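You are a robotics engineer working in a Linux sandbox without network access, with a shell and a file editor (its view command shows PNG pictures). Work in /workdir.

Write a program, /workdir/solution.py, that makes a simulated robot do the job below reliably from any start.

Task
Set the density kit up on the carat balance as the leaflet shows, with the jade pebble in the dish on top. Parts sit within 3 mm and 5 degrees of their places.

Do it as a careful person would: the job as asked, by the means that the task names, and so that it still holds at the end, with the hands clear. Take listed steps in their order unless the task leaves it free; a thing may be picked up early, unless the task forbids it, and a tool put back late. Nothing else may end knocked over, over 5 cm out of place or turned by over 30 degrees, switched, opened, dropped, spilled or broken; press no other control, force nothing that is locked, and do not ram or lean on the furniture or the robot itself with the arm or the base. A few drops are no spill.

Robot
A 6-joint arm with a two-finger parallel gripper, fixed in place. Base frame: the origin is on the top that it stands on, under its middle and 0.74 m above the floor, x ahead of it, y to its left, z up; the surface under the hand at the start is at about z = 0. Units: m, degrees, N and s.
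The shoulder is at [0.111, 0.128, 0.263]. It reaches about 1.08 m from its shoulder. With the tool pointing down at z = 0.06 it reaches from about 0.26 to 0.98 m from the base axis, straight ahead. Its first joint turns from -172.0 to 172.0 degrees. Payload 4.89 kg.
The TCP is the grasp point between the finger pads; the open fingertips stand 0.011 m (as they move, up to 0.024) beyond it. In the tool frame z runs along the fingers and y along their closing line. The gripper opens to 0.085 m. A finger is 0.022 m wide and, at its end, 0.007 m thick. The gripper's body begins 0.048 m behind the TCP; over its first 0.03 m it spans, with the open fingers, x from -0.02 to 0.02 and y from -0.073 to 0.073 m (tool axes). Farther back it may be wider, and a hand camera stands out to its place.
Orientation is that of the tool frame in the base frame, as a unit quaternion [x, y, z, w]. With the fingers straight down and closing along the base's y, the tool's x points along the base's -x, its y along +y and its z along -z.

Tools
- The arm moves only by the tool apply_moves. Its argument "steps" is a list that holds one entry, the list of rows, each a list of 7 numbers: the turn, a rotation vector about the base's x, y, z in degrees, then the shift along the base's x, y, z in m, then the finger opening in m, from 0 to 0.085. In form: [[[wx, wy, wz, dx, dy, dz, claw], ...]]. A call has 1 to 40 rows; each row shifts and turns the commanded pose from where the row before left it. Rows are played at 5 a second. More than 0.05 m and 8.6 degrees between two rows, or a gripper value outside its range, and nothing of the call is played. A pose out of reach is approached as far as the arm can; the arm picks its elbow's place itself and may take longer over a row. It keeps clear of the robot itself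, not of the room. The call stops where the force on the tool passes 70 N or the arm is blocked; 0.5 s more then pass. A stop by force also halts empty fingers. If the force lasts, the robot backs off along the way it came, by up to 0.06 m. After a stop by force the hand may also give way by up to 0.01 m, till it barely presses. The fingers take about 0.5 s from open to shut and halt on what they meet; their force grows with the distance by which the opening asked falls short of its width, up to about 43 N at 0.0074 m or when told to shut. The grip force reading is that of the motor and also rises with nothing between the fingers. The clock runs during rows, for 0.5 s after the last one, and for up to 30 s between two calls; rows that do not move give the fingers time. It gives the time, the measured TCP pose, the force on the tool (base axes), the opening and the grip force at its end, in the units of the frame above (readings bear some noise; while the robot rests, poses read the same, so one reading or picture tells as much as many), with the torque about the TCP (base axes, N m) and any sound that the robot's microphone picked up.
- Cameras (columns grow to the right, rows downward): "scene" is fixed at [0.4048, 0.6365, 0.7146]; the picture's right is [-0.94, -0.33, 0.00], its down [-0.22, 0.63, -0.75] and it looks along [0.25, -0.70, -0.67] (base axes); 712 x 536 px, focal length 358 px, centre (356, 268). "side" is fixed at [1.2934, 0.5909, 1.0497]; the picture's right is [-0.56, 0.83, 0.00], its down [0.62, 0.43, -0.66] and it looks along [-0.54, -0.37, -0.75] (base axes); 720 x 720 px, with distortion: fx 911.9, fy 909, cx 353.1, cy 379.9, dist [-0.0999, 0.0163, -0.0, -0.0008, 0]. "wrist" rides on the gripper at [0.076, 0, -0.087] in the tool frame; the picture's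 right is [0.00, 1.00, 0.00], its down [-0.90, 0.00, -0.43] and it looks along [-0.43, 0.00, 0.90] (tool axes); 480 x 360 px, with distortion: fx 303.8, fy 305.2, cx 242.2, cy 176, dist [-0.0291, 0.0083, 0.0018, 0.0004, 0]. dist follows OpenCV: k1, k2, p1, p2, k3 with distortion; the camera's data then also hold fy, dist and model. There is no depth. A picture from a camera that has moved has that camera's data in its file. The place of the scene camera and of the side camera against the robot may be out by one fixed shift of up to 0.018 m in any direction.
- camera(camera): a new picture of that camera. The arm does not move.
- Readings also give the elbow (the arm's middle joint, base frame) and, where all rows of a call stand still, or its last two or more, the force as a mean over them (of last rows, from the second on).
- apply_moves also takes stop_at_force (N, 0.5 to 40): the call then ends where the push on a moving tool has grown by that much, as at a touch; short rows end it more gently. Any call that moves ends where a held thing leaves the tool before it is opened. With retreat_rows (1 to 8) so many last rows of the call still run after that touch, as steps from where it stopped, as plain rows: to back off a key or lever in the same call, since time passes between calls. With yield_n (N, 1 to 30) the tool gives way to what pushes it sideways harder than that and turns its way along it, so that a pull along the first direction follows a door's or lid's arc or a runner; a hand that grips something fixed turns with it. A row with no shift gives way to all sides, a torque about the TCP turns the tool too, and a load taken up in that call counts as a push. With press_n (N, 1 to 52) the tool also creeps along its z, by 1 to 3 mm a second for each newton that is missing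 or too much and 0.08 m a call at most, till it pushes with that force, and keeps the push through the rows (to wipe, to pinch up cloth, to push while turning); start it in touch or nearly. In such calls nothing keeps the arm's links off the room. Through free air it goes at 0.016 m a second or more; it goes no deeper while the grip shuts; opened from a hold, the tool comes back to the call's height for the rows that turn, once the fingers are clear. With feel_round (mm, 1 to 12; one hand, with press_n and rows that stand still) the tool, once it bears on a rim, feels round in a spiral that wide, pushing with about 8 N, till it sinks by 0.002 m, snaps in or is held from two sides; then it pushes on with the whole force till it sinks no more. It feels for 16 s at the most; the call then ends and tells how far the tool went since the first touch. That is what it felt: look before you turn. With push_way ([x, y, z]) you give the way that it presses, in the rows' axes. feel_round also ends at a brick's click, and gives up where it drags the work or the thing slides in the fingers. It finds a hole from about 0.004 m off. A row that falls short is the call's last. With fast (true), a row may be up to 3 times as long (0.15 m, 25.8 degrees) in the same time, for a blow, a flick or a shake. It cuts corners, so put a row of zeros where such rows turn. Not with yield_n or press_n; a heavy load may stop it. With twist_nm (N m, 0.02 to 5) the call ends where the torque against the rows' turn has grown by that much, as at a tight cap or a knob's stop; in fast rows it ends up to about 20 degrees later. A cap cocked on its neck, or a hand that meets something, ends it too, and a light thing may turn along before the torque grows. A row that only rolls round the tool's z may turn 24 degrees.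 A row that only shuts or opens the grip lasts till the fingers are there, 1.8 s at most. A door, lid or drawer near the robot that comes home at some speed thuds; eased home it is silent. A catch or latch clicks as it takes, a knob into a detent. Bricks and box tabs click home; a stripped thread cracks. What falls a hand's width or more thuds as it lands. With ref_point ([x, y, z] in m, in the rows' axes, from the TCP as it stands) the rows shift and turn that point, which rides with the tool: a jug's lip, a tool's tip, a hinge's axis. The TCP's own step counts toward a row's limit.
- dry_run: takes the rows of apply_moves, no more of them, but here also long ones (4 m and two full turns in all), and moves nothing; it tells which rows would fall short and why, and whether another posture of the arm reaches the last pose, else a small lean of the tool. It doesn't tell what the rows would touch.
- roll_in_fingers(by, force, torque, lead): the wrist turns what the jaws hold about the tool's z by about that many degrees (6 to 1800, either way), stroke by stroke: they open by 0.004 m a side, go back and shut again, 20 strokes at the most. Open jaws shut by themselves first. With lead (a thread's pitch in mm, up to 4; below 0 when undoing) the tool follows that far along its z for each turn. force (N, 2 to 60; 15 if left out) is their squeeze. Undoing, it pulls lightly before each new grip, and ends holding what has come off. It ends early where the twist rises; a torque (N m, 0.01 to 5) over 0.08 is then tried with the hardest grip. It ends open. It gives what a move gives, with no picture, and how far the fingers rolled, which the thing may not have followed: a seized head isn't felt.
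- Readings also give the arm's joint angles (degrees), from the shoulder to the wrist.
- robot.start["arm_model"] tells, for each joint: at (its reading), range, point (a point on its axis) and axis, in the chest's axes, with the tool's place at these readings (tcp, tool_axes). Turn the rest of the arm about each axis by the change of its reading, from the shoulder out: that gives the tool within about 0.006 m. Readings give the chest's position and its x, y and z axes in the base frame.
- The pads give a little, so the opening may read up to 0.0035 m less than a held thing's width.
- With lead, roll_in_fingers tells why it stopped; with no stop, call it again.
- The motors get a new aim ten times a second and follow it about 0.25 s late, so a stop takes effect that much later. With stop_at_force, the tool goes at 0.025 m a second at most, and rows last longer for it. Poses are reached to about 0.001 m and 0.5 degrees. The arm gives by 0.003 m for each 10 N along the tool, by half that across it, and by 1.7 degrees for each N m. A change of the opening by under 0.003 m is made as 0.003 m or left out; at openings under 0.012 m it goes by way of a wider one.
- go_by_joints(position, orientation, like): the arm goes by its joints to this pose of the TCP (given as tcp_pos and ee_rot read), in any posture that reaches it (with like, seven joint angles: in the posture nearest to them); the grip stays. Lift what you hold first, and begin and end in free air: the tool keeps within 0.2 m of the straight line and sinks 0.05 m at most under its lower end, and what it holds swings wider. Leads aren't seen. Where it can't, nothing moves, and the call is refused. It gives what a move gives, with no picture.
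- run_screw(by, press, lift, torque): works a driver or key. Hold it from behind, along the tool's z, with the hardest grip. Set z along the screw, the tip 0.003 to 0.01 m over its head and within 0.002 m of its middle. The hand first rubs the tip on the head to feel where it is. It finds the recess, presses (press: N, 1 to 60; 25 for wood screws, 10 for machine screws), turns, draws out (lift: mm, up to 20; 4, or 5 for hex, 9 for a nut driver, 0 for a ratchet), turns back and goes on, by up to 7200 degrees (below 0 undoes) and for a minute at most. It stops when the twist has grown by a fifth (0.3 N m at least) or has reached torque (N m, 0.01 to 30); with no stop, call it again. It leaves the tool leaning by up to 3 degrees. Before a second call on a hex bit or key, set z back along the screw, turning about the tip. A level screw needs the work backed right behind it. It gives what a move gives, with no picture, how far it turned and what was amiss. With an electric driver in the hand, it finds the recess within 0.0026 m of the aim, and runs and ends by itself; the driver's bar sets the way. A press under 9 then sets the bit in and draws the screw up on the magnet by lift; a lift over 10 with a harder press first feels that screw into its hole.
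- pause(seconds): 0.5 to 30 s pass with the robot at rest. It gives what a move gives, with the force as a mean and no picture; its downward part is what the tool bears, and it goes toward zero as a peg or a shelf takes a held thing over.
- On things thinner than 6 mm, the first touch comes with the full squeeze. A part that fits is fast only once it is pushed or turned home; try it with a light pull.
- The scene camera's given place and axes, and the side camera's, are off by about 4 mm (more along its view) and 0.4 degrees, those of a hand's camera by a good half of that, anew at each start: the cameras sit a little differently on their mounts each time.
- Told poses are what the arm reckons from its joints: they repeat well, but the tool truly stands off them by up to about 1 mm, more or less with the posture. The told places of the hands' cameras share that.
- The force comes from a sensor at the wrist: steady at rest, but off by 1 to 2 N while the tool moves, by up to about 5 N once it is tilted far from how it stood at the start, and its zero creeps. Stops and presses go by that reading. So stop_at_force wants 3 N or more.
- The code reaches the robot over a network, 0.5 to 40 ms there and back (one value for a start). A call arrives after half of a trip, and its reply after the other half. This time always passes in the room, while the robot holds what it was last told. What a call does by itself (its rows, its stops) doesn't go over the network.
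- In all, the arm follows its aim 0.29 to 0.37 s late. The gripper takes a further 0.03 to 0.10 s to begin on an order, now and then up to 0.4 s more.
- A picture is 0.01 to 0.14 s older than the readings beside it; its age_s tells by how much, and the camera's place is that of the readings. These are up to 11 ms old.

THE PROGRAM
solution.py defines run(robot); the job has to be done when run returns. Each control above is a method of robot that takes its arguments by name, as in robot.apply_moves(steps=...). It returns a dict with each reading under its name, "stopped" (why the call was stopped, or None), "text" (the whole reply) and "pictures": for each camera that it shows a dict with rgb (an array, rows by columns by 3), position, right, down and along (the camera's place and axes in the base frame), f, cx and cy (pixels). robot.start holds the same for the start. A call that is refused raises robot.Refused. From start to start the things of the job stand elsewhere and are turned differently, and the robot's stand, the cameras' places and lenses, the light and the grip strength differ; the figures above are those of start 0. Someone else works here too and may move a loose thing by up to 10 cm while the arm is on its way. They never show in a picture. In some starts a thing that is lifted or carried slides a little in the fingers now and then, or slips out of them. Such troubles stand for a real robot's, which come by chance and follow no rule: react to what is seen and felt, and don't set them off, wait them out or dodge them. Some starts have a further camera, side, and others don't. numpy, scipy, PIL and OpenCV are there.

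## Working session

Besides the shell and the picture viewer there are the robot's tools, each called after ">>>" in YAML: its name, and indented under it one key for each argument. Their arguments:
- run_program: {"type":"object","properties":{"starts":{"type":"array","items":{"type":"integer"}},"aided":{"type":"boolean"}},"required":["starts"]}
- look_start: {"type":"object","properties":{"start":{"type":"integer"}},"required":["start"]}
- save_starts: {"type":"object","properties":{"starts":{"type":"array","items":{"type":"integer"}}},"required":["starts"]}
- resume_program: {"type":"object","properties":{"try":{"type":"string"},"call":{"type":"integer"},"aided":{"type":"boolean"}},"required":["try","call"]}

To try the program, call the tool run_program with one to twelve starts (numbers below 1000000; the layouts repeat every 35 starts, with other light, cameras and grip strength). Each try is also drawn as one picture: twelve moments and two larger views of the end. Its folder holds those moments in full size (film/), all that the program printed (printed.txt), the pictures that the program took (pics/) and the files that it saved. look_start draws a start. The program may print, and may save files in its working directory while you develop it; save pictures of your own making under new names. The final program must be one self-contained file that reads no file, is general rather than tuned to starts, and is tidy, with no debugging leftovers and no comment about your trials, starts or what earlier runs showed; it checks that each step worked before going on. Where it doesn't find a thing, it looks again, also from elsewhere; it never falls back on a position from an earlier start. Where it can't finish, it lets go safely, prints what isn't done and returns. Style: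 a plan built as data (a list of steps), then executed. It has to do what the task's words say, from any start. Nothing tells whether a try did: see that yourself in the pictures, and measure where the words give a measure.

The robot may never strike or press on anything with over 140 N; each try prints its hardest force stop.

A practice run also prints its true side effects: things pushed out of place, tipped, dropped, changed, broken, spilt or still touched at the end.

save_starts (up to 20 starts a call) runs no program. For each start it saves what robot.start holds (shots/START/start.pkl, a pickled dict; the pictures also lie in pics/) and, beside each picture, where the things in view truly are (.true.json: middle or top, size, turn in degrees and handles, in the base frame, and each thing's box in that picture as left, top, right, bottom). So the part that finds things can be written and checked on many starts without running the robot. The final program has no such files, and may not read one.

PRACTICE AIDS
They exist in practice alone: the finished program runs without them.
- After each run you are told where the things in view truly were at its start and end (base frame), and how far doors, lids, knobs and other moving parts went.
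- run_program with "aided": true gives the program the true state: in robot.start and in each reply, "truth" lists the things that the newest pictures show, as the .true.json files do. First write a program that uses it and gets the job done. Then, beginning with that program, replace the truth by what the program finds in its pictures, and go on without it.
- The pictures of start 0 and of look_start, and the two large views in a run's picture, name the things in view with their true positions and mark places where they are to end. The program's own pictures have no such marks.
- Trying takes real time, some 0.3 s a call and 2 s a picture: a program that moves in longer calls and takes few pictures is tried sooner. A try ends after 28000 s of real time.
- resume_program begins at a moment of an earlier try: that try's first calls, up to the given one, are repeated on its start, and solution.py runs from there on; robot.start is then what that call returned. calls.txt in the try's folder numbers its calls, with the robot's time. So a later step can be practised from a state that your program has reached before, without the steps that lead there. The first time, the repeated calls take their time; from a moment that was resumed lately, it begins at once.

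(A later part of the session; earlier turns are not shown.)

```bash
cd /workdir && cat src/a_geom.py src/b_shape.py src/b_things.py src/c_arm.py
```

```text
"""Sets the density kit up on the carat balance, as its leaflet shows.

Every part is found by fitting the edges of a small 3D model to pictures of the
hand camera. Grips and paths are picked against the same models, and each part
is measured in the fingers before it is seated and on the balance afterwards.
"""
import collections
import contextlib
import copy
import dataclasses
import functools
import heapq
import itertools
from dataclasses import dataclass

import cv2
import numpy as np
from scipy import ndimage
from scipy.spatial.transform import Rotation

PI = np.pi
DEG = PI / 180
MM = 0.001
UP = np.array([0.0, 0.0, 1.0])


class Trouble(Exception):
    """A step did not work out and may be tried again; the message says what was seen or felt."""


class Unable(Exception):
    """The job can't be finished."""


# ---------------------------------------------------------------- poses

def pose(position=(0, 0, 0), turn=(0, 0, 0)):
    """A 4x4 pose from a position and a rotation vector."""
    T = np.eye(4)
    T[:3, :3] = cv2.Rodrigues(np.array(turn, float))[0]
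    T[:3, 3] = position
    return T


def flat(x=0.0, y=0.0, z=0.0, yaw=0.0):
    return pose((x, y, z), (0, 0, yaw))


def inverse(T):
    out = np.eye(4)
    out[:3, :3] = T[:3, :3].T
    out[:3, 3] = -T[:3, :3].T @ T[:3, 3]
    return out


def carry(T, points):
    return np.asarray(points, float) @ T[:3, :3].T + T[:3, 3]


def shifted(T, shift):
    out = T.copy()
    out[:3, 3] += shift
    return out


def rotvec(R):
    return Rotation.from_matrix(R[:3, :3]).as_rotvec()


def yaw_of(T):
    return np.arctan2(T[1, 0], T[0, 0])


def tilt_of(T):
    return np.arccos(np.clip(T[2, 2], -1, 1))


def wrap(angle):
    return (angle + PI) % (2 * PI) - PI


def unit(v):
    return v / np.maximum(np.linalg.norm(v, axis=-1, keepdims=True), 1e-12)


def advanced(T, shift, turn):
    """The pose shifted, and turned about its own origin."""
    out = pose(turn=turn) @ T
    out[:3, 3] = T[:3, 3] + shift
    return out


def between(A, B, share):
    return advanced(A, share * (B - A)[:3, 3], share * rotvec(B[:3, :3] @ A[:3, :3].T))


TOOL_DOWN = np.diag([-1.0, 1.0, -1.0, 1.0])


def tool_pose(position, yaw, pitch=0.0, roll=0.0):
    """The tool pointing down, turned by yaw; a pitch below 0 swings the fingers away from the camera."""
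    return flat(*position, yaw) @ pose(turn=(0, pitch, 0)) @ pose(turn=(roll, 0, 0)) @ TOOL_DOWN


# ---------------------------------------------------------------- shapes

def box(x, y, z, frame=np.eye(4)):
    """A solid box from its three ranges: (pose, half sizes, is round)."""
    spans = np.array([x, y, z], float)
    return frame @ pose(spans.mean(1)), np.abs(spans[:, 1] - spans[:, 0]) / 2, False


def rod(x, y, z, radius):
    """A solid upright cylinder."""
    return pose((x, y, np.mean(z))), np.array([radius, radius, abs(z[1] - z[0]) / 2]), True


def wall(radii, z, count=24):
    """A round wall made of boxes."""
    return [box(radii, span(PI * radii[1] / count), z, flat(yaw=a)) for a in np.arange(count) * 2 * PI / count]


def span(half, middle=0.0):
    return middle - half, middle + half


class Solids:
    """Boxes and cylinders packed for distance and line-of-sight tests."""

    def __init__(self, solids):
        self.count = len(solids)
        self.axes = np.array([s[0][:3, :3] for s in solids]).reshape(-1, 3, 3)
        self.centre = np.array([s[0][:3, 3] for s in solids]).reshape(-1, 3)
        self.half = np.array([s[1] for s in solids]).reshape(-1, 3)
        self.round = np.array([s[2] for s in solids], bool)

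    def _local(self, points):
        every = points @ self.axes.transpose(1, 0, 2).reshape(3, -1)
        return every.reshape(len(points), -1, 3) - np.einsum('kij,ki->kj', self.axes, self.centre)

    def distance(self, points):
        if not self.count:
            return np.full(len(points), 1.0)
        local = self._local(points)
        q = np.abs(local) - self.half
        q[:, self.round, 0] = np.hypot(local[:, self.round, 0], local[:, self.round, 1]) - self.half[self.round, 0]
        q[:, self.round, 1] = -1.0
        outside = np.maximum(q, 0)
        return (np.sqrt(np.einsum('nki,nki->nk', outside, outside)) + np.minimum(q.max(2), 0)).min(1)

    def gaps(self, balls):
        """For each of several sets of balls, the least gap to the solids."""
        return (self.distance(balls[..., :3].reshape(-1, 3)).reshape(balls.shape[:2]) - balls[..., 3]).min(1)

    def hide(self, eye, points, shrink=0.3 * MM):
        """Which points have a solid between them and the eye."""
        if not self.count or not len(points):
            return np.zeros(len(points), bool)
        start = self._local(eye[None])
        way = self._local(points) - start
        way[np.abs(way) < 1e-9] = 1e-9
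        half = self.half - shrink
        one, two = (-half - start) / way, (half - start) / way
        enter, leave = np.minimum(one, two).max(2), np.maximum(one, two).min(2)
        a = (way[..., :2] ** 2).sum(2)
        b = (way[..., :2] * start[..., :2]).sum(2)
        root = b * b - a * ((start[..., :2] ** 2).sum(2) - half[:, 0] ** 2)
        reach = np.sqrt(np.maximum(root, 0))
        enter = np.where(self.round, np.maximum(enter, (-b - reach) / a), enter)
        leave = np.where(self.round, np.minimum(leave, (-b + reach) / a), leave)
        return ((enter < leave) & (enter < 1) & (leave > 0)).any(1)


def placed(solids, T):
    return [(T @ S, half, is_round) for S, half, is_round in solids]


def balls_in(solids):
    """Balls (x, y, z, radius) that fill the solids."""
    balls = []
    for S, half, is_round in solids:
        radius = min(half.min(), 0.01)
        step = max(1.3 * radius, 0.008)
        ticks = [np.linspace(radius - h, h - radius, 1 + int(np.ceil(2 * (h - radius) / step))) for h in half]
        if is_round:
            rim = half[0] - radius
            turns = np.linspace(0, 2 * PI, max(1, int(np.ceil(2 * PI * rim / step))), endpoint=False)
            grid = [(rim * np.cos(a), rim * np.sin(a), z) for a in turns for z in ticks[2]]
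        else:
            grid = list(itertools.product(*ticks))
        balls.append(np.c_[carry(S, grid), np.full(len(grid), radius)])
    return np.vstack(balls)


def moved_balls(balls, T):
    return np.c_[carry(T, balls[:, :3]), balls[:, 3]]


def stroke(start, end, step=0.003):
    """Points and tangents along a straight edge."""
    start, end = np.array(start, float), np.array(end, float)
    count = max(1, round(np.linalg.norm(end - start) / step + 0.01))
    shares = (np.arange(count)[:, None] + 0.5) / count
    return np.c_[start + shares * (end - start), np.tile(unit(end - start), (count, 1))]


def loop(corners, step=0.003):
    return np.vstack([stroke(a, b, step) for a, b in zip(corners, corners[1:] + corners[:1])])


def oblong(x, y, z, step=0.003):
    return loop([(x[0], y[0], z), (x[1], y[0], z), (x[1], y[1], z), (x[0], y[1], z)], step)


def uprights(x, y, z, step=0.003):
    return np.vstack([stroke((a, b, z[0]), (a, b, z[1]), step) for a in x for b in y])


def ring(x, y, z, radius, count=48):
    a = (np.arange(count) + 0.5) * 2 * PI / count
    return np.c_[x + radius * np.cos(a), y + radius * np.sin(a), z + 0 * a, -np.sin(a), np.cos(a), 0 * a]


def tube(x, y, z, radius, count=4):
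    """Rows (x, y, z, radius) along an upright round wall, whose outline depends on the eye."""
    shares = (np.arange(count) + 0.5) / count
    radius = np.broadcast_to(radius, 2)
    return np.c_[np.tile((x, y), (count, 1)), np.interp(shares, (0, 1), z), np.interp(shares, (0, 1), radius)]


class Shape:
    """A thing in its own frame: solids to keep clear of, and the edges that a camera sees of it.

    marks are the edges to search for from afar, undersides the further ones when it is upside down.
    period is the turn after which it looks the same, 0 if round; colour is the hue that it shows at the points skin.
    topples are the turns that lay it down on the table, tips those from which it rocks upright by itself.
    shell stands in for the solids of a hollow thing where it matters that something can lie inside.
    """

    def __init__(self, solids, edges, marks, tubes=(), opaque=None, period=PI, colour=None, skin=(),
                 undersides=(), topples=(), tips=(), shell=None):
        self.solids, self.shell, self.period = solids, shell or solids, period
        self.marks, self.all_marks = np.vstack(marks), np.vstack([*marks, *undersides])
        self.blockers = solids if opaque is None else opaque
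        self.opaque, self.body = Solids(self.blockers), Solids(solids)
        self.balls = balls_in(solids)
        self.edges = np.vstack(edges)
        self.tubes = np.vstack([np.zeros((0, 4)), *tubes])
        self.colour, self.skin = colour, np.reshape(skin, (-1, 3))
        self.middle = (self.balls[:, :3].min(0) + self.balls[:, :3].max(0)) / 2
        self.lies = [np.eye(4)] + [self.laid(pose(turn=np.multiply(turn, DEG))) for turn in topples]
        self.tips = [self.laid(pose(turn=np.multiply(turn, DEG))) for turn in tips]

    def laid(self, T):
        """The pose, turned as T is, in which the thing touches the table with its middle over the origin."""
        return shifted(T, -np.r_[carry(T, self.middle)[:2], carry(T, self.edges[:, :3])[:, 2].min()])

    def gap(self, balls):
        """The least distance from these balls, given in the thing's frame."""
        return self.body.gaps(balls[None])[0]

    def outline(self, eye):
        """Edge points and their tangents, for an eye in the thing's frame."""
        axis, radius = self.tubes[:, :3], self.tubes[:, 3:]
        toward = (eye - axis) * (1, 1, 0)
        ratio = np.minimum(radius / np.maximum(np.linalg.norm(toward, axis=1, keepdims=True), 1e-6), 1)
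        toward = unit(toward)
        sides = [axis + radius * (ratio * toward + s * np.sqrt(1 - ratio ** 2) * np.cross(UP, toward)) for s in (1, -1)]
        return np.vstack([self.edges[:, :3], *sides]), np.vstack([self.edges[:, 3:], np.tile(UP, (2 * len(axis), 1))])


PLATE_TOP, PAN_TOP, POST_TOP, DECK_TOP, BAR_UNDER, BAR_TOP, DISH_FLOOR = 0.062, 0.066, 0.13, 0.0305, 0.088, 0.098, 0.013
PEBBLE_RADII = np.array([0.0135, 0.011])
TABLE_MIDDLE, TABLE_HALF = np.array([0, -0.085]), np.array([0.7, 0.35])
CLUTTER = -0.23
SIDES = (1, -1)


def balance_shape():
    """Origin under the pan's middle; x runs along the pan's two pins and y toward the display."""
    def panel(x, shares, step):
        y, z = np.interp(shares, (0, 1), (0.0962, 0.1491)), np.interp(shares, (0, 1), (0.058, 0.0296))
        return loop([(-x, y[0], z[0]), (x, y[0], z[0]), (x, y[1], z[1]), (-x, y[1], z[1])], step)

    slope = pose((0, 0.09, PLATE_TOP), (-28.2 * DEG, 0, 0))
    solids = [box(span(0.092), span(0.09), (0, PLATE_TOP)), box(span(0.092), (0.09, 0.155), (0, 0.027)),
              box(span(0.092), (0, 0.073), (-0.028, -0.0005), slope), rod(0, 0, (PLATE_TOP, PAN_TOP), 0.026)]
    solids += [rod(s * 0.016, 0, (PAN_TOP, 0.079), 0.004) for s in SIDES]
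    edges = [ring(0, 0, PAN_TOP, 0.0258), oblong(span(0.0847), span(0.0818), PLATE_TOP, 0.008),
             panel(0.084, (0, 1), 0.008), panel(0.047, (0.12, 0.564), 0.008)]
    edges += [ring(s * 0.016, 0, 0.079, 0.0028, 12) for s in SIDES]
    marks = [panel(0.084, (0, 1), 0.012), panel(0.047, (0.12, 0.564), 0.012),
             loop([(-0.091, 0.09, 0.058), (-0.091, -0.089, 0.058), (0.091, -0.089, 0.058), (0.091, 0.09, 0.058)], 0.02)[:27]]
    walls = []
    for y in (0.047, -0.047):
        edges += [oblong(span(a), span(b, y), z) for a, b in ((0.0339, 0.008), (0.0296, 0.0035)) for z in (PLATE_TOP, 0.068)]
        marks += [oblong(span(0.033), span(0.007, y), 0.065, 0.008)]
        walls += [box(span(0.0339), (y + s * 0.0035, y + s * 0.008), (PLATE_TOP, 0.068)) for s in SIDES]
        walls += [box((s * 0.0296, s * 0.0339), span(0.008, y), (PLATE_TOP, 0.068)) for s in SIDES]
    tubes = [tube(s * 0.016, 0, (PAN_TOP, 0.078), 0.004) for s in SIDES]
    return Shape(solids, edges, marks, tubes, solids + walls, 2 * PI)


def frame_shape():
    """A bar along x with two holes, and at each end a post with a pin on top."""
    x, y = span(0.0578), span(0.013)
    solids = [box(x, y, (0, 0.01))]
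    edges = [oblong(x, y, 0.01), oblong(x, y, 0)]
    marks = [oblong(x, y, 0.01, 0.006)]
    for s in SIDES:
        x, y = span(0.0039, s * 0.0538), span(0.0067)
        solids += [box(x, y, (0.01, POST_TOP)), rod(s * 0.0538, 0, (POST_TOP, 0.144), 0.003)]
        edges += [uprights(x, y, (0.01, POST_TOP), 0.005), oblong(x, y, POST_TOP, 0.002), ring(s * 0.016, 0, 0.01, 0.0043, 16)]
        marks += [uprights((s * 0.0538,), span(0.004), (0.02, 0.14), 0.012)]
    tubes = [tube(s * 0.0538, 0, (POST_TOP, 0.142), 0.0029, 5) for s in SIDES]
    return Shape(solids, edges, marks, tubes, topples=[(93, 0, 0), (0, 90, 0)])


def bridge_shape():
    """A deck along y on two thin legs, with a ring on top."""
    x, y = span(0.0288), span(0.0497)
    solids = [box(x, y, (0.0223, DECK_TOP))] + [box(x, (s * 0.0443, s * 0.0497), (0, 0.024)) for s in SIDES]
    edges = [oblong(x, y, DECK_TOP)] + [ring(0, 0, z, r) for z, r in (
        (0.0303, 0.0261), (0.034, 0.0261), (0.0351, 0.0272), (0.0351, 0.029), (DECK_TOP, 0.029))]
    for s in SIDES:
        leg = (s * 0.0443, s * 0.0497)
        edges += [uprights(x, leg, (0, 0.0223)), oblong(x, leg, 0), stroke((s * x[1], -0.044, 0.0223), (s * x[1], 0.044, 0.0223))]
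    marks = [oblong(x, y, DECK_TOP, 0.006), ring(0, 0, 0.033, 0.0275, 24)]
    feet = [oblong(x, (s * 0.0443, s * 0.0497), 0, 0.006) for s in SIDES] + [uprights(x, span(0.047), (0, 0.024), 0.006)]
    skin = [(a, b, 0.028) for a in (-0.018, 0.018) for b in (-0.038, 0, 0.038)]
    return Shape(solids + [rod(0, 0, (DECK_TOP, 0.036), 0.029)], edges, marks, opaque=solids + wall((0.0264, 0.0286), (0.029, 0.034)),
                 colour=(-0.085, 0.15), skin=skin, undersides=feet, topples=[(180, 0, 0), (90, 0, 0), (0, 90, 0)], tips=[(0, 35, 0)])


def cup_shape():
    edges = [ring(0, 0, 0.0695, 0.0259, 64), ring(0, 0, 0.0003, 0.0248)]
    marks = [ring(0, 0, 0.0695, 0.0255, 40), ring(0, 0, 0, 0.0248, 40)]
    return Shape([rod(0, 0, (0, 0.07), 0.026)], edges, marks, [tube(0, 0, (0, 0.0695), (0.0248, 0.0254), 20)],
                 [rod(0, 0, (0, 0.02), 0.0248)], 0, undersides=[uprights(span(0.0254), (0,), (0, 0.07), 0.002)],
                 topples=[(89.5, 0, 0)], shell=wall((0.0245, 0.0255), (0, 0.07), 12) + [rod(0, 0, (0, 0.003), 0.025)])


def hanger_shape():
    """A bar along x with a pin on top, and below it a basket on two wires."""
    x, y = span(0.0616), span(0.009)
    opaque = [box(x, y, (BAR_UNDER + 0.0003, BAR_TOP)), rod(0, 0, (BAR_TOP, 0.106), 0.003), rod(0, 0, (0.0003, 0.0083), 0.0153)]
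    wires = [box(span(half), span(0.0015), z) for half, z in (
        (0.016, (0, 0.033)), (0.012, (0.033, 0.039)), (0.008, (0.039, 0.046)), (0.003, (0.046, BAR_UNDER)))]
    edges = [oblong(x, y, BAR_UNDER + 0.0003), oblong(x, y, BAR_TOP - 0.0002), uprights(x, y, (BAR_UNDER, BAR_TOP), 0.002),
             ring(0, 0, 0.0083, 0.016, 32), ring(0, 0, 0.0003, 0.0153, 32), ring(0, 0, 0.0083, 0.0139, 32)]
    tubes = [tube(0, 0, (BAR_TOP, 0.105), 0.003), tube(0, 0, (0.002, 0.0083), 0.016, 3)]
    for s in SIDES:
        edges += [ring(s * 0.0538, 0, BAR_TOP - 0.0002, 0.0035, 16)]
        edges += [stroke((s * 0.0021 + off, 0, 0.0504), (s * 0.0152 + off, 0, 0.0297), 0.005) for off in span(0.001)]
        tubes += [tube(s * 0.0021, 0, (0.052, BAR_UNDER), 0.0008, 5), tube(s * 0.0152, 0, (0.009, 0.028), 0.0008)]
    marks = [oblong(x, y, z, 0.012) for z in (BAR_UNDER, BAR_TOP)] + [ring(0, 0, 0.004, 0.016, 16)]
    marks += [stroke((0, 0, 0.05), (0, 0, BAR_UNDER), 0.005), uprights(span(0.015), (0,), (0.01, 0.032), 0.005)]
    return Shape(opaque + wires, edges, marks, tubes, opaque, colour=(0.25, -0.075),
                 skin=[(a * s, 0, 0.093) for a in (0.015, 0.03, 0.043) for s in SIDES], topples=[(94.5, 0, 0), (0, 62, 0)])


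def dish_shape():
    """A shallow tray on a boss with a socket."""
    boss = rod(0, 0, (0, 0.0091), 0.013)
    solids = [rod(0, 0, (DISH_FLOOR, 0.0213), 0.023), rod(0, 0, (0.009, DISH_FLOOR), 0.017), boss]
    opaque = [boss, rod(0, 0, (0.0091, 0.0128), 0.0165), rod(0, 0, (0.0118, 0.0128), 0.0205)]
    opaque += wall((0.0205, 0.0226), (0.0132, 0.0213))
    edges = [ring(0, 0, z, r, count) for z, r, count in (
        (0.0212, 0.0229, 64), (0.0212, 0.0209, 32), (0.0131, 0.0229, 32), (0.0132, 0.0198, 16),
        (0, 0.013, 32), (0.0092, 0.013, 24), (0, 0.0044, 12))]
    tubes = [tube(0, 0, (0.0131, 0.0213), 0.0229), tube(0, 0, (0, 0.009), 0.013)]
    return Shape(solids, edges, [ring(0, 0, 0.02, 0.022, 40)], tubes, opaque, 0,
                 undersides=[ring(0, 0, 0, 0.013, 30), ring(0, 0, 0.013, 0.0229, 40)],
                 topples=[(180, 0, 0), (53, 0, 0)], tips=[(75, 0, 0)])


def pebble_shape():
    outline = [ring(0, 0, 0.008, 0.011, 16)]
    return Shape([rod(0, 0, (0, 0.017), 0.012)], outline, outline, period=0, colour=(-0.12, -0.095), skin=[(0, 0, 0.009)])


def rest_shape():
    x, y = span(0.0594), span(0.0345)
    solids = [box(x, y, (0, 0.012))] + [box(span(0.005, s * 0.04), span(0.016), (0.012, 0.111)) for s in SIDES]
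    edges = [oblong(x, y, 0.012, 0.005)] + [uprights(span(0.0046, s * 0.04), span(0.0156), (0.012, 0.11), 0.012) for s in SIDES]
    return Shape(solids, edges, edges, colour=(0.1, -0.1), skin=[(a, b, 0.008) for a in (-0.05, 0, 0.05) for b in span(0.025)])


def leaflet_shape():
    """Origin in the middle of the card's foot; the card leans back toward -y."""
    lean = pose((0, 0, 0.003), (30.2 * DEG, 0, 0))
    corners = carry(lean, [(-0.2105, 0, 0), (0.2105, 0, 0), (0.2105, 0, 0.303), (-0.2105, 0, 0.303)])
    card = box(span(0.2105), (-0.004, -0.0005), (0, 0.303), lean)
    solids = [card, box(span(0.2105), (-0.03, -0.0005), (0.02, 0.303), lean), box(span(0.2105), (-0.195, -0.06), (0, 0.1))]
    return Shape(solids, [loop(list(corners), 0.01)], [loop(list(corners), 0.02)], opaque=[card], period=2 * PI)


BALANCE, LEAFLET, REST = 'balance', 'leaflet', 'hanger rest'
FRAME, BRIDGE, CUP, HANGER, DISH, PEBBLE = 'frame', 'bridge', 'cup', 'hanger', 'dish', 'pebble'
SHAPES = {BALANCE: balance_shape(), LEAFLET: leaflet_shape(), REST: rest_shape(), FRAME: frame_shape(),
          BRIDGE: bridge_shape(), CUP: cup_shape(), HANGER: hanger_shape(), DISH: dish_shape(), PEBBLE: pebble_shape()}


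# ---------------------------------------------------------------- the arm and the hand

OPEN = 0.085
PLATE, COLUMN = box((-0.13, 0.151), (-0.217, 0.135), (0.068, 0.098)), rod(-0.079, -0.172, (0.1, 1.5), 0.03)
STAND = [PLATE, COLUMN, rod(0, 0, (0, 0.07), 0.115), rod(0.06, 0, (0.1, 0.34), 0.07)]
OPEN_HAND = np.array([(0.083, 0, -0.102, 0.03), (-0.04, 0, -0.105, 0.025), (0, 0, -0.15, 0.042)]
                     + [(0, s * 0.055, z, 0.024) for s in SIDES for z in (-0.01, -0.05, -0.09)])


def fingertip(opening):
    """How far the fingertips stand beyond the TCP at this opening."""
    return np.sqrt(0.057 ** 2 - (opening / 2 - 0.005) ** 2) - 0.0322


@functools.lru_cache(maxsize=64)
def hand_balls(opening):
    """Balls (x, y, z, radius) that cover the fingers, the gripper and its camera, in the tool frame."""
    half, tip = opening / 2, fingertip(opening)
    knuckle = np.array([half + 0.007, tip - 0.043])
    elbow = np.array([half + 0.024, tip - 0.05])
    crank = np.array([np.interp(opening, [0, 0.02, 0.058, OPEN], [0.054, 0.058, 0.065, 0.067]),
                      np.interp(opening, [0, 0.02, 0.058, OPEN], [-0.066, -0.072, -0.083, -0.092])])
    side = [(x, half + 0.0035, tip - back, 0.0035) for x in (-0.008, 0, 0.008) for back in (0.003, 0.009)]
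    side += [(x, half + 0.007, tip - back, 0.007) for x in (-0.005, 0.005) for back in (0.014, 0.024, 0.034)]
    for share in np.linspace(0, 1, 6):
        side += [(x, *(knuckle + share * ((0.0127, -0.083) - knuckle)), 0.008) for x in (-0.012, 0, 0.012)]
    for share in np.linspace(0, 1, 5):
        side += [(x, *(elbow + share * (crank - elbow)), 0.008) for x in (-0.008, 0.008)]
    side += [(0, 0.01, -0.069, 0.021), (0, 0.023, -0.087, 0.022), (0.012, 0.01, -0.095, 0.022),
             (-0.012, 0.01, -0.095, 0.022)]
    side += [(-0.048, 0.009, z, 0.012) for z in (-0.093, -0.105, -0.118)]
    middle = [(0, 0, z, 0.041) for z in np.arange(-0.125, -0.25, -0.024)]
    middle += [(0.083, 0, -0.102, 0.027), (0.05, 0, -0.125, 0.014), (-0.042, 0, -0.185, 0.01)]
    return np.array(side + [(x, -y, z, r) for x, y, z, r in side] + middle)


def balls_at(Ts, balls):
    """The tool's balls at each of a stack of tool poses."""
    centres = np.einsum('nij,bj->nbi', Ts[:, :3, :3], balls[:, :3]) + Ts[:, None, :3, 3]
    return np.dstack([centres, np.tile(balls[:, 3], (len(Ts), 1))])


def least_gap(these, those):
    """For each pose, the least gap between its two sets of balls."""
    distance = np.linalg.norm(these[:, :, None, :3] - those[:, None, :, :3], axis=3)
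    return (distance - these[:, :, None, 3] - those[:, None, :, 3]).min((1, 2))


class Arm:
    """Closed-form kinematics of the six-joint arm, elbow up, with sizes from the robot's own model."""

    def __init__(self, start):
        model = start['arm_model']
        point = np.array(model['point']) + start['chest position']
        axis = np.array(model['axis'])
        self.hub, self.body, self.stand = point[0], Solids([PLATE, COLUMN]), Solids(STAND)
        self.limits = np.array(model['range'])[[0, 1, 3, 4, 5, 6]] * DEG
        self.limits += np.array([4, 4, 0, 6, 0, 6])[:, None] * DEG * (1, -1)
        self.limits[2] = 12 * DEG, self.limits[2, 1] - 4 * DEG
        self.limits[4] = 25 * DEG, 142 * DEG
        self.offset = (point[5] - self.hub) @ axis[1]
        self.upper = np.linalg.norm(np.cross(point[3] - point[1], axis[1]))
        self.fore = np.linalg.norm(np.cross(point[4] - point[3], axis[1]))
        self.neck = (point[5] - point[6]) @ axis[5]
        self.tool = (np.array(model['tcp']) + start['chest position'] - point[5]) @ axis[6]

    def wrist(self, T):
        return T[..., :3, 3] - self.tool * T[..., :3, 2]

    def solve(self, Ts):
        """For a stack of tool poses: joint angles, whether each is in range, and balls along the links and the shoulder.

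        In range also means that the arm keeps clear of itself and of its stand.
        """
        x, z = Ts[:, :3, 0], Ts[:, :3, 2]
        wrist = self.wrist(Ts) - self.hub
        radius = np.hypot(wrist[:, 0], wrist[:, 1])
        swing = wrap(np.arctan2(wrist[:, 1], wrist[:, 0]) - np.arcsin(np.clip(self.offset / radius, -1, 1)))
        ahead = np.c_[np.cos(swing), np.sin(swing), 0 * swing]
        left = np.cross(UP, ahead)
        back = unit(np.cross(left, z))
        neck = wrist + self.neck * back
        out, up = (neck * ahead).sum(1), neck[:, 2]
        cosine = (out ** 2 + up ** 2 - self.upper ** 2 - self.fore ** 2) / (2 * self.upper * self.fore)
        bend = np.arccos(np.clip(cosine, -1, 1))
        lean = np.arctan2(out, up) - np.arctan2(self.fore * np.sin(bend), self.upper + self.fore * np.cos(bend))
        pitch = np.arctan2(back[:, 2], -(back * ahead).sum(1))
        roll = np.arctan2((np.cross(back, x) * z).sum(1), (back * x).sum(1))
        joints = np.c_[swing, lean, bend, lean + bend - pitch, np.arccos(np.clip((left * z).sum(1), -1, 1)), roll]
        fine = ((joints > self.limits[:, 0]) & (joints < self.limits[:, 1])).all(1) & (radius > self.offset + 0.03)
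        elbow = self.upper * (np.sin(lean)[:, None] * ahead + np.cos(lean)[:, None] * UP)
        hinge = neck - self.offset * left
        links = [(elbow + s * (hinge - elbow), 0.05) for s in np.linspace(0, 1, 9)]
        links += [(hinge + s * left, 0.048) for s in (-0.02, 0.04, 0.09, 0.13)]
        links += [(neck + s * back, 0.046) for s in (0.02, -0.035, -0.07)] + [(wrist - 0.02 * z, 0.046)]
        links += [(s * elbow + self.offset * left, 0.065) for s in (0.4, 0.6, 0.8, 1.0)]
        balls = np.stack([np.c_[p + self.hub, np.full(len(Ts), r)] for p, r in links], 1)
        shoulder = np.stack([np.c_[s * elbow + self.offset * left + self.hub, np.full(len(Ts), 0.075)]
                             for s in (0, 0.15, 0.3, 0.45, 0.6)], 1)
        fine &= (least_gap(balls_at(Ts, OPEN_HAND), balls[:, :10]) > 0.03) & (least_gap(balls[:, 13:17], shoulder) > 0.015)
        fine &= (self.body.gaps(balls[:, 1:17]) > 0.005) & (self.body.gaps(balls[:, [0, 17, 18, 19, 20]]) > 0.024)
        return joints, fine, balls, shoulder

    def clearance(self, Ts, balls, solids):
        """The least gap at each tool pose between the arm with these tool balls and the solids; -1 out of reach."""
        Ts = np.asarray(Ts)
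        _, fine, links, shoulder = self.solve(Ts)
        gaps = np.full(len(Ts), -1.0)
        for part in np.array_split(np.flatnonzero(fine), 1 + len(Ts) // 40):
            if not len(part):
                continue
            tool = balls_at(Ts[part], balls)
            gaps[part] = np.min([solids.gaps(tool), solids.gaps(links[part]) - 0.005, self.stand.gaps(tool),
                                 least_gap(tool, shoulder[part]) - 0.012, least_gap(tool, links[part, 5:9])], 0)
        return gaps

    def _polar(self, T):
        """A tool pose as the wrist's radius, bearing and height, the tool's heading, and its lean."""
        wrist = self.wrist(T) - self.hub
        joints = self.solve(T[None])[0][0]
        axis = np.cross(-UP, T[:3, 2])
        lean = unit(axis) * np.arccos(np.clip(-T[2, 2], -1, 1))
        heading = yaw_of(pose(turn=-lean) @ T @ TOOL_DOWN)
        heading = joints[0] - joints[5] + wrap(heading - joints[0] + joints[5])
        bearing = joints[0] + wrap(np.arctan2(wrist[1], wrist[0]) - joints[0])
        return np.r_[np.hypot(*wrist[:2]), bearing, wrist[2], heading, flat(yaw=-heading)[:3, :3] @ lean]

    def turned(self, A, B, shares):
        """The tool's orientations so far along the way from A to B, the way round that the wrist allows."""
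        a, b = self._polar(A), self._polar(B)
        return np.array([self._from_polar(a + share * (b - a)) for share in shares])[:, :3, :3]

    def _from_polar(self, state):
        radius, bearing, height, heading = state[:4]
        T = flat(yaw=heading) @ pose(turn=state[4:]) @ TOOL_DOWN
        T[:3, 3] = self.hub + (radius * np.cos(bearing), radius * np.sin(bearing), height) + self.tool * T[:3, 2]
        return T

    def drawn_in(self, T, radius, rise):
        """The tool pose higher up and, on the same bearing, no farther out than this radius."""
        state = self._polar(T)
        state[0], state[2] = min(state[0], radius), state[2] + rise
        return self._from_polar(state)

    def route(self, A, B, height, inner=0.0):
        """Poses from A up to the wrist height given, round the base, and down to B."""
        a, b = self._polar(A), self._polar(B)
        corners = [a]
        for end in (a, b):
            corner = end.copy()
            corner[2] = max(end[2], height - self.hub[2])
            longest = np.sqrt(max((self.upper + self.fore - 0.02) ** 2 - (corner[2] + 0.03) ** 2, 0.01)) + self.neck
            if corner[2] > end[2]:
                corner[0] = min(max(end[0], inner), longest)
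            corners.append(corner)
        corners.append(b)
        path = [A]
        for one, two in zip(corners, corners[1:]):
            change = np.abs(two - one)
            count = int(np.ceil(max((change[0] + change[2] + change[1] * max(one[0], two[0])) / 0.02,
                                    (change[3] + change[4:].sum()) / (6 * DEG))))
            path += [self._from_polar(one + (two - one) * (i + 1) / count) for i in range(count)]
        return path


def line(A, B, step=0.008, turn=4 * DEG):
    """Poses along the straight way from A to B, both included."""
    shift, swing = B[:3, 3] - A[:3, 3], rotvec(B[:3, :3] @ A[:3, :3].T)
    count = int(np.ceil(max(np.linalg.norm(shift) / step, np.linalg.norm(swing) / turn, 1)))
    return [advanced(A, shift * i / count, swing * i / count) for i in range(count + 1)]


def timed(path, speed):
    """The path resampled to one pose a row, easing in and out; speed is in metres a row."""
    steps = [max(np.linalg.norm(B[:3, 3] - A[:3, 3]) / speed,
                 np.linalg.norm(rotvec(B[:3, :3] @ A[:3, :3].T)) / (8 * DEG), 1e-6) for A, B in zip(path, path[1:])]
    along = np.r_[0, np.cumsum(steps)]
    count = int(np.ceil(along[-1])) + 3
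    pace = np.minimum(np.minimum(np.arange(count) + 1, count - np.arange(count)), 3.0)
    index = np.interp(along[-1] * np.cumsum(pace) / pace.sum(), along, np.arange(len(path)))
    whole = np.minimum(index.astype(int), len(path) - 2)
    return [between(path[i], path[i + 1], at - i) for i, at in zip(whole, index)]
```

```bash
cd /workdir && cat src/f_rig.py src/g_plan.py src/h_find.py
```

```text
# ---------------------------------------------------------------- moving and looking

TABLE = box(span(2), span(2), (-0.1, 0))
TRAVEL, CARRY, NEAR, CREEP = 0.04, 0.022, 0.005, 0.0006
MARGIN = 0.022


def told_pose(reply):
    return pose(reply['tcp_pos'], Rotation.from_quat(reply['ee_rot']).as_rotvec())


def apart(A, B):
    """The distance and the angle between two poses."""
    return np.linalg.norm(A[:3, 3] - B[:3, 3]), np.linalg.norm(rotvec(A[:3, :3] @ B[:3, :3].T))


def heights(balls, T):
    """The lowest and the highest point of the balls at pose T."""
    z = carry(T, balls[:, :3])[:, 2]
    return (z - balls[:, 3]).min(), (z + balls[:, 3]).max()


class Rig:
    """The robot, with what it knows of the things round it. Speeds are in metres a row."""

    def __init__(self, robot):
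        self.robot, self.arm = robot, Arm(robot.start)
        self.tool, self.width, self.claw = told_pose(robot.start), robot.start['gripper_width'], OPEN
        self.told_mount = inverse(self.tool) @ camera_pose(robot.start['pictures']['wrist'])
        self.mount = self.told_mount.copy()
        self.room, self.unseen, self.places, self.seated = [], [], {}, []
        self.held, self.in_hand, self.stopped, self.balked = None, np.eye(4), None, []

    def things(self, without=(), kind='solids'):
        return [solid for name, T in self.places.items() if name not in without for solid in placed(getattr(SHAPES[name], kind), T)]

    def solids(self, without=()):
        return self.room + self.unseen + self.things(without)

    def roof(self):
        """The height of the tallest loose thing. The hand travels above it, as such things may get moved."""
        loose = {FRAME, REST} - {self.held, *self.seated}
        return max(heights(SHAPES[name].balls, np.eye(4))[1] for name in loose)

    def obstacles(self):
        return Solids([box(span(2), span(2), (-0.1, self.roof()))] + self.solids())

    def blockers(self, without=()):
        load = placed(SHAPES[self.held].blockers, self.tool @ self.in_hand) if self.held not in (None, *without) else []
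        return Solids(STAND + load + self.things(without, 'blockers'))

    def balls(self):
        hand = hand_balls(np.clip(self.width, 0, OPEN))
        return np.vstack([hand, moved_balls(SHAPES[self.held].balls, self.in_hand)]) if self.held else hand

    def rows(self, chain):
        return [[*rotvec(B[:3, :3] @ A[:3, :3].T) / DEG, *(B[:3, 3] - A[:3, 3]), self.claw] for A, B in zip(chain, chain[1:])]

    def in_reach(self, path):
        """Whether the joints follow the path without a jump, and the robot's own dry run finds nothing in their way."""
        if np.abs(np.diff(self.arm.solve(np.array([self.tool, *path]))[0][:, [0, 5]], axis=0)).max() > 30 * DEG:
            return False
        chain = [self.tool] + list(path)[::-1 - len(path) // 38][::-1]
        with contextlib.suppress(self.robot.Refused):
            return 'would fall short' not in self.robot.dry_run(steps=[np.array(self.rows(chain)).tolist()])
        return False

    def play(self, poses, rest=2, **options):
        """Sends one row a pose, then rows that stand still. True if nothing stopped them."""
        chain = [self.tool]
        for T in poses:
            chain += line(chain[-1], T, 0.048, 8.4 * DEG)[1:]
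        rows = self.rows(chain) + [[0] * 6 + [self.claw]] * rest
        for part in np.array_split(np.array(rows, float), 1 + (len(rows) - 1) // 40):
            reply = self.robot.apply_moves(steps=[part.tolist()], **options)
            self.tool, self.width, self.stopped = told_pose(reply), reply['gripper_width'], reply['stopped']
            self.note('reply', part, reply)
            if self.stopped:
                return False
        return True

    def follow(self, path, speed, **options):
        if not self.play(timed(path, speed), **options):
            raise Trouble(f'the arm stopped on its way ({self.stopped})')
        if apart(self.tool, path[-1])[0] > 0.008:
            self.balked.append(path[-1])
            raise Trouble('the arm fell short of its aim')

    def move(self, B, speed=NEAR, **options):
        self.follow(line(self.tool, B), speed, **options)

    def settle(self, B, point=(0, 0, 0), tries=8):
        """Brings the tool to B more closely than one move does; this point of the tool counts most."""
        for attempt in range(tries):
            error = carry(B, point) - carry(self.tool, point)
            turned = apart(self.tool, B)[1] > (0.3 + 0.1 * attempt) * DEG
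            if np.linalg.norm(error * (1, 1, 0.3)) < (0.4 + 0.05 * attempt) * MM and not turned:
                break
            goal = B if turned else shifted(self.tool, error)
            self.play([between(self.tool, goal, share) for share in (0.5, 1)])

    def grip(self, opening):
        self.claw = float(np.clip(opening, 0, OPEN))
        self.play([], rest=5)

    def raised(self, T, rise):
        """The tool pose that much above T, or as far above it as the arm reaches."""
        column = np.array([shifted(T, UP * h) for h in np.linspace(0, max(rise, 0), 20)])
        return column[np.logical_and.accumulate(self.arm.solve(column[1:])[1]).sum()]

    def overhead(self, T, rise=0.0):
        """The tool pose from which to travel: above T by this rise at least, and clear of the roof."""
        return self.raised(T, max(rise, self.roof() + MARGIN + 0.002 - heights(self.balls(), T)[0]))

    def ascend(self, B):
        if B[2, 3] > self.tool[2, 3] + 0.003:
            self.move(B, CARRY / 2 if self.held else CARRY)

    def way(self, B):
        """The lowest path to B that keeps the margin from the obstacles, or failing that half of it; else None.

        Near the two ends, it need not be clearer than they are.
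        """
        A, balls, solids = self.tool, self.balls(), self.obstacles()
        ends = self.arm.clearance([A, B], balls, solids)
        lowest = min(self.arm.wrist(A)[2], self.arm.wrist(B)[2])
        for share, inner, height in itertools.product((1.0, 0.5), (0.0, 0.4), [None, *np.arange(lowest, 0.85, 0.02)]):
            path = np.array(line(A, B) if height is None else self.arm.route(A, B, height, inner))
            wanted = np.min([np.full(len(path), share * MARGIN)] + [
                min(gap - MM, share * gap) + 0.15 * np.linalg.norm((path - end)[:, :2, 3], axis=1) for gap, end in zip(ends, (A, B))], 0)
            if len(path) > 1 and all((self.arm.clearance(path[first::4], balls, solids) >= wanted[first::4]).all()
                                     for first in (2, 0, 1, 3) if first < len(path)) and self.in_reach(path):
                return path
        return None

    def travel(self, B):
        """Takes the tool to B over everything in between. False if there is no free way."""
        self.ascend(self.overhead(self.tool))
        path = self.way(B)
        if path is not None:
            self.follow(path, CARRY if self.held else TRAVEL)
        return path is not None

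    def go(self, B):
        if not self.travel(B):
            self.balked.append(B)
            raise Trouble('no free way was found for the arm')

    def look(self):
        picture = self.robot.camera(camera='wrist')['pictures']['wrist']
        self.tool[:3, :3] = (camera_pose(picture) @ inverse(self.told_mount))[:3, :3]
        view = View(picture, self.tool.copy(), self.mount, np.clip(self.width, 0, OPEN))
        view.cover(self.arm.solve(self.tool[None])[3][0])
        return view

    def look_round(self, points, distance, count, without=(), taken=()):
        """Views of the points from so many sides, clear of the things in between and unlike those taken."""
        points = np.atleast_2d(points)
        target = points.mean(0)
        gaze = self.mount[:3, :3] @ unit(np.array([0, -0.08, 1]))
        poses = []
        for yaw, pitch, far in itertools.product(np.arange(12) * 30 * DEG, (0, 15 * DEG, -15 * DEG), (1, 1.25, 1.45, 1.7)):
            T = tool_pose((0, 0, 0), yaw, pitch)
            poses.append((shifted(T, target - T[:3, :3] @ (far * distance * gaze + self.mount[:3, 3])), far, pitch))
        stack = np.array([T for T, _, _ in poses])
        eyes = (stack @ self.mount)[:, :3, 3]
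        blockers, rolls = self.blockers(without), self.arm.solve(stack)[0][:, 5]
        merit = np.array([-3 * blockers.hide(eye, points).mean() - 1.5 * (far - 1) - 0.5 * abs(pitch)
                          for eye, (_, far, pitch) in zip(eyes, poses)])
        merit[self.arm.clearance(stack, self.balls(), self.obstacles()) < 0.02] = -np.inf
        views = []
        while len(views) < count and np.isfinite(merit).any():
            unlike = [np.linalg.norm(unit(eyes - target) - unit(view.eye - target), axis=1) for view in (*taken, *views)]
            turn = np.abs(rolls - self.arm.solve(self.tool[None])[0][0, 5])
            best = np.argmax(merit - 0.15 * turn + 2 * np.min([np.full(len(eyes), 0.6), *unlike], 0))
            merit[best] = -np.inf
            if self.travel(stack[best]):
                views.append(self.look())
        return views

    def note(self, *what):
        pass


# ---------------------------------------------------------------- the plan

@dataclass(frozen=True)
class Site:
    """A place where a part can be gripped, in its own frame.

    across is the heading of the closing line, bite how far the fingertips pass the point.
    """
    point: tuple
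    across: float
    width: float
    bite: float
    cost: float = 0.0


@dataclass(frozen=True)
class Step:
    """Puts a part onto another, with its origin at this height on the other's axis.

    entry is how far above its seat the part meets its pins, slots or rim, and meets at what height of its own.
    squeeze is how far the jaws are told to close beyond its width, drop from how high it is let go.
    """
    words: str
    part: str
    onto: str
    height: float
    entry: float
    sites: list
    meets: float = 0.0
    squeeze: float = 0.008
    drop: float = 0.0006


def all_round(height, width, bite, cost=lambda across: 0.0):
    return [Site((0, 0, height), across, width, bite, cost(across)) for across in np.arange(12) * PI / 12]


PLAN = [
    Step("the frame onto the pan's pins", FRAME, BALANCE, PAN_TOP, 0.013,
         [Site((s * 0.0538, 0, 0.112), 0, 0.0078, 0.014) for s in SIDES]
         + [Site((s * 0.0538, 0, z), 0, 0.0078, 0.004, 1 + 10 * z) for s in SIDES for z in (0.05, 0.08, 0.112)]
         + [Site((s * 0.0538, 0, 0.112), PI / 2, 0.0134, 0.014, 0.6) for s in SIDES]
         + [Site((s * 0.0538, 0, z), PI / 2, 0.0134, 0.008, 1 + 10 * z) for s in SIDES for z in (0.05, 0.08)]),
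    Step('the bridge into the two slots', BRIDGE, BALANCE, PLATE_TOP, 0.006,
         [Site((0, s * 0.035, 0.026), 0, 0.0576, bite, cost) for s in SIDES for bite, cost in ((0.011, 0), (0.005, 1))]
         + [Site((x, s * 0.047, 0.01), PI / 2, 0.0054, 0.004, 3.0) for x in span(0.025) for s in SIDES]),
    Step("the cup into the bridge's ring", CUP, BRIDGE, 0.031, 0.005,
         all_round(0.057, 0.051, 0.013) + all_round(0.018, 0.05, 0.011, lambda across: 1.0), squeeze=0.003),
    Step("the hanger onto the frame's pins", HANGER, FRAME, 0.0426, 0.014,
         [Site((x, 0, 0.093), PI / 2, 0.018, 0.009, 20 * abs(x)) for x in (0, -0.02, 0.02, -0.036, 0.036, -0.052, 0.052)]
         + [Site((0, 0, z), 0, 0.006, 0.006, cost) for z, cost in ((0.068, 1.0), (0.059, 1.5))]
         + [Site((0, 0, 0.0042), 0, 0.032, 0.004, 2.0)], meets=BAR_UNDER),
    Step("the dish onto the hanger's pin", DISH, HANGER, BAR_TOP, 0.008,
         all_round(0.017, 0.0458, 0.009) + all_round(0, 0.026, 0.006, lambda across: 0.5)),
    Step('the pebble into the dish', PEBBLE, DISH, DISH_FLOOR, 0.0,
         all_round(0.009, 0.024, 0.005, lambda across: abs(np.cos(across)))
         + all_round(0.009, 0.024, 0.0025, lambda across: 1 + abs(np.cos(across))), squeeze=0.012, drop=0.0066),
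]


@dataclass
class Grip:
    """The tool's pose on a part, in the part's frame, and the jaws' opening before and on it."""
    pose: np.ndarray
    width: float
    opening: float
    cost: float
    room_cost: float = None

    def hand(self):
        """Balls that cover the hand with the jaws open, and its fingers when they are on the part."""
        shut = hand_balls(self.width)
        return np.vstack([hand_balls(self.opening), shut[shut[:, 2] > -0.02]])


def grips_on(step, T):
    """The grips that the part's sites offer as it stands or lies at pose T."""
    for site, side, pitch, room in itertools.product(step.sites, (0, PI), np.arange(-60, 61, 15) * DEG, (0.026, 0.012)):
        closing = T[:3, :3] @ (np.cos(site.across + side), np.sin(site.across + side), 0)
        if abs(closing[2]) > 0.62:
            continue
        heading = np.arctan2(closing[1], closing[0]) - PI / 2
        tool = flat(*carry(T, site.point), heading) @ pose(turn=(np.arcsin(closing[2]), 0, 0)) @ tool_pose((0, 0, 0), 0, pitch)
        toward_corner = max(0.011 - site.bite, 0) * np.clip(pitch / (30 * DEG), -1, 1)
        tool = tool @ pose((toward_corner, 0, site.bite - fingertip(site.width)))
        hides_seat = carry(inverse(tool) @ T, SHAPES[step.part].middle)[0] > 0.025
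        cost = site.cost + 0.4 * (room < 0.02) + 1.0 * hides_seat
        yield Grip(inverse(T) @ tool, site.width, min(site.width + room, OPEN), cost)


# ---------------------------------------------------------------- finding the things

SEATED = np.array([0.003, 0.003, 0.003, 2 * DEG, 2 * DEG, 3 * DEG])


def misfit(name, T, seat):
    """How far the part at T is from this seat, sideways, in height and in angle; turns that leave it alike don't count."""
    shape, error = SHAPES[name], inverse(seat) @ T
    shift = carry(error, shape.middle) - shape.middle
    turn = abs(wrap(yaw_of(error) * 2 * PI / shape.period)) * shape.period / (2 * PI) if shape.period else 0.0
    return np.hypot(*shift[:2]), abs(shift[2]), max(turn, tilt_of(error))


def slack_at(T):
    return RESTING if tilt_of(T) < 1.5 * DEG and abs(T[2, 3]) < 0.002 else LOOSE


class Finder(Rig):
    """Keeps track of where the things are. bench is the pose that the table's things are laid out from."""

    def __init__(self, robot):
        super().__init__(robot)
        self.bench, self.lost = np.eye(4), set()

    def solids(self, without=()):
        """While the tall leaflet isn't found, the strip of the table behind the balance is kept clear of."""
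        strip = BALANCE in self.places and LEAFLET not in self.places
        return super().solids(without) + [box(span(2), (-0.41, -0.14), (0, 0.27), self.bench)] * strip

    def find_balance(self):
        """Spots the balance in the fixed cameras, if need be with the arm out of their way. Returns hand-camera views of it."""
        pictures = {name: picture for name, picture in self.robot.start['pictures'].items() if name != 'wrist'}
        self.ascend(self.raised(self.tool, 0.33 - self.tool[2, 3]))
        self.unseen = [box(span(2), span(2), (0, 0.27))]
        home, tried = self.tool.copy(), []
        for attempt in range(5):
            spots = spot_balance([View(picture) for picture in pictures.values()])
            for score, T in [spot for spot in spots if all(apart(spot[1], old)[0] > 0.12 for old in tried)][:1]:
                if score > 0.33 or attempt >= 2:
                    tried.append(T)
                    views = self.look_round(carry(T, (0, 0.02, 0.05)), 0.42, 3)
                    if self.shows_balance(views, T):
                        return views
            self.travel(self.arm.drawn_in(home, 0.4 - 0.05 * (attempt % 2), 0.1 + 0.1 * (attempt % 2)))
            pictures = {name: self.robot.camera(camera=name)['pictures'][name] for name in pictures}
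        raise Unable("the balance isn't to be seen")

    def shows_balance(self, views, T):
        """Searches the views for the balance round pose T; if it is there, sets the hand camera's mount right on it."""
        shape = SHAPES[BALANCE]
        sweep = Sweep(views, flat(*T[:2, 3], 0, yaw_of(T)), span(0.28), span(0.28), 0.005)
        guesses = [guess for sector in np.arange(-45, 315, 1.5).reshape(4, -1) for guess in sweep.best(shape, 2, yaws=sector * DEG)]
        found = best_of(fit(shape, guess, views) for guess in guesses)
        if found.merit < 0.35:
            return False
        found = fit(shape, found.pose, views, reaches=(6, 6, 4, 3, 2, 1.5, 1.5), mount=self.mount)
        if found.merit < 0.5:
            self.mount[:] = self.told_mount
            return False
        self.bench = self.places[BALANCE] = found.pose
        self.room.append(box(span(2), (-1, -0.41), (0, 2), self.bench))
        return True

    def look_over_table(self, taken, spots=(-0.3, 0.3), depth=0.03, count=3):
        spots = sorted((carry(self.bench, (u, depth, 0.03)) for u in spots), key=lambda p: np.linalg.norm(p - self.tool[:3, 3]))
        return [view for spot in spots for view in self.look_round(spot, 0.42, count, taken=taken)]

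    def table_sweep(self, views):
        return Sweep(views, self.bench, span(0.6), (-0.33, 0.28), 0.005)

    def sight(self, name, sweeps, thorough=False):
        """Fits of a thing in the sweeps, the best first."""
        vague = [name, *self.lost]
        fits = search(name, sweeps, self.blockers(vague), Solids(STAND + self.things(vague, 'shell')), thorough)
        self.note('seek', name, best_of(fits))
        return fits

    def survey(self):
        """Finds every thing on the table from above, and sets the hand camera's mount right on the balance."""
        views = self.find_balance()
        self.unseen = [box(span(2), (-0.41, -0.05), (0, 0.27), self.bench), box(span(2), (-0.05, 0.3), (0, 0.16), self.bench)]
        views += self.look_over_table([])
        self.places[BALANCE] = fit(SHAPES[BALANCE], self.bench, views, reaches=(4, 3, 2, 1.5, 1.5), mount=self.mount).pose
        missing = [LEAFLET, REST, BRIDGE, HANGER, FRAME, PEBBLE, DISH, CUP]
        for depth in (0.15, -0.1, None):
            sweep = self.table_sweep(views)
            for name in missing:
                if (found := best_of(self.sight(name, [sweep]))).merit >= FOUND:
                    self.places[name] = found.pose
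            missing = [name for name in missing if name not in self.places]
            if not missing or depth is None:
                break
            views += self.look_over_table(views, (-0.35, 0, 0.35), depth, 2)
        self.unseen = []
        close = self.look_round(carry(self.bench, (0, 0, PAN_TOP)), 0.2, 4, [BALANCE])
        found = fit(SHAPES[BALANCE], self.places[BALANCE], close + views[:3], reaches=(6, 4, 3, 2, 1.5, 1.5, 1.5),
                    others=self.blockers([BALANCE]), mount=self.mount)
        self.note('calibrate', BALANCE, found)
        self.places[BALANCE] = found.pose
        self.refresh(views)

    def refresh(self, views, without=()):
        """Fits the loose things in these views anew, and marks those as lost that are no longer where they were."""
        for name, T in list(self.places.items()):
            if name in (BALANCE, *without, *self.seated):
                continue
            found = measure(name, T, views, slack_at(T), self.blockers([name]))
            if found.merit > 0.55 and found.seen > 1:
                self.places[name] = found.pose
            elif found.seen > 0.6 and found.support * min(1.0, found.tinted + 0.4) < 0.38:
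                self.note('gone', name, found)
                self.lost.add(name)

    def look_at(self, name, count=2):
        points = carry(self.places[name], SHAPES[name].marks[::5, :3])
        return self.look_round(points, 0.2 + 0.4 * np.ptp(points[:, 2]), count, [name])

    def examine(self, name):
        """Measures a thing from close by, and its neighbours with it. False if it isn't there.

        At the back of the table lie clear bags with stones in them, so more proof is asked for there.
        """
        T = self.places[name]
        views, others = self.look_at(name, 2 if slack_at(T) is RESTING else 4), self.blockers([name, *self.lost])
        found = measure(name, T, views, slack_at(T), others, reaches=(10, 6, 4, 3, 2, 1.5, 1.5))
        if found.merit < SURE and slack_at(T) is LOOSE and name != PEBBLE:
            found = best_of([found, grope(name, around(T, span(0.006), span(0.006), (-0.005, 0.002, 0.009)), views, LOOSE, others)])
        self.note('locate', name, found)
        among_clutter = name != LEAFLET and carry(inverse(self.bench) @ found.pose, SHAPES[name].middle)[1] < CLUTTER
        if found.merit < (SURE if among_clutter else FOUND):
            return False
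        self.places[name] = found.pose
        self.refresh(views, [name])
        return True

    def sweeps_for(self, name):
        """Takes pictures round the thing's last place, then all over the table, and gives sweeps of the table and the balance."""
        def top(views):
            return Sweep(views, self.places[BALANCE] @ flat(z=PLATE_TOP), span(0.15), span(0.15), 0.004)

        if name in self.places:
            centre = carry(self.places[name], SHAPES[name].middle) * (1, 1, 0)
            views = self.look_round(centre + 0.03 * UP, 0.38, 4, [name])
            self.refresh(views, [name])
            yield Sweep(views, shifted(self.bench, centre - self.bench[:3, 3]), span(0.26), span(0.26), 0.004), top(views)
        views = []
        for depth in (0.03, 0.15, -0.1):
            views += self.look_over_table(views, (-0.33, 0, 0.33), depth, 2)
            self.refresh(views, [name])
            yield self.table_sweep(views), top(views)

    def find_again(self, name):
        """Looks for a thing that isn't where it was, and checks what may be it from close by. False if it isn't found."""
        self.lost.discard(name)
        tried = []
        for count, sweeps in enumerate(self.sweeps_for(name), 1):
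            for found in self.sight(name, sweeps, thorough=True):
                if found.merit > DOUBTFUL and len(tried) < 2 * count and all(misfit(name, found.pose, T)[0] > 0.008 for T in tried):
                    tried.append(found.pose)
                    self.places[name] = found.pose
                    if found.merit >= FOUND if name == LEAFLET else self.examine(name):
                        return True
        self.places.pop(name, None)
        return False

    def locate(self, name):
        """Measures a part that isn't seated from close by, and finds the things again that have gone from their places."""
        if not (name in self.places and name not in self.lost and self.examine(name) or self.find_again(name)):
            raise Unable(f"the {name} isn't to be seen")
        for other in sorted(self.lost):
            self.find_again(other)

    def confirm(self, name):
        """Makes sure in a new picture that the part and its neighbours are still in their places. Returns its pose."""
        T, views = self.places[name], [self.look()]
        found = measure(name, T, views, slack_at(T) * (0.2, 0.2, 0.02, 0.1, 0.1, 0.2), self.blockers([name]))
        self.note('hover', name, found)
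        if found.seen > 0.15 and (found.support < 0.42 or misfit(name, found.pose, T)[0] > 0.004):
            self.lost.add(name)
        self.refresh(views, [name])
        if self.lost:
            raise Trouble(f"the {' and the '.join(sorted(self.lost))} can't be seen in the same place any more")
        return T if name == PEBBLE else found.pose

    def on_seat(self, step, T):
        sideways, height, angle = misfit(step.part, T, self.places[step.onto] @ flat(z=step.height))
        if step.part == PEBBLE:
            return sideways < 0.012 and height < 0.005
        return sideways < 0.0026 and height < 0.0025 and angle < 4 * DEG

    def is_seated(self, step, views):
        """Whether the views show the part on its seat; None if they show too little of it."""
        name = step.part
        found = measure(name, self.places[name], views, SEATED, self.blockers([name]))
        self.note('seated', name, found, (misfit(name, found.pose, self.places[step.onto] @ flat(z=step.height)) / np.array([MM, MM, DEG])).round(1))
        if dataclasses.replace(found, tinted=1.0).merit < FOUND:
            return None if found.seen < 0.3 else False
        self.places[name] = found.pose
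        return self.on_seat(step, found.pose)
```

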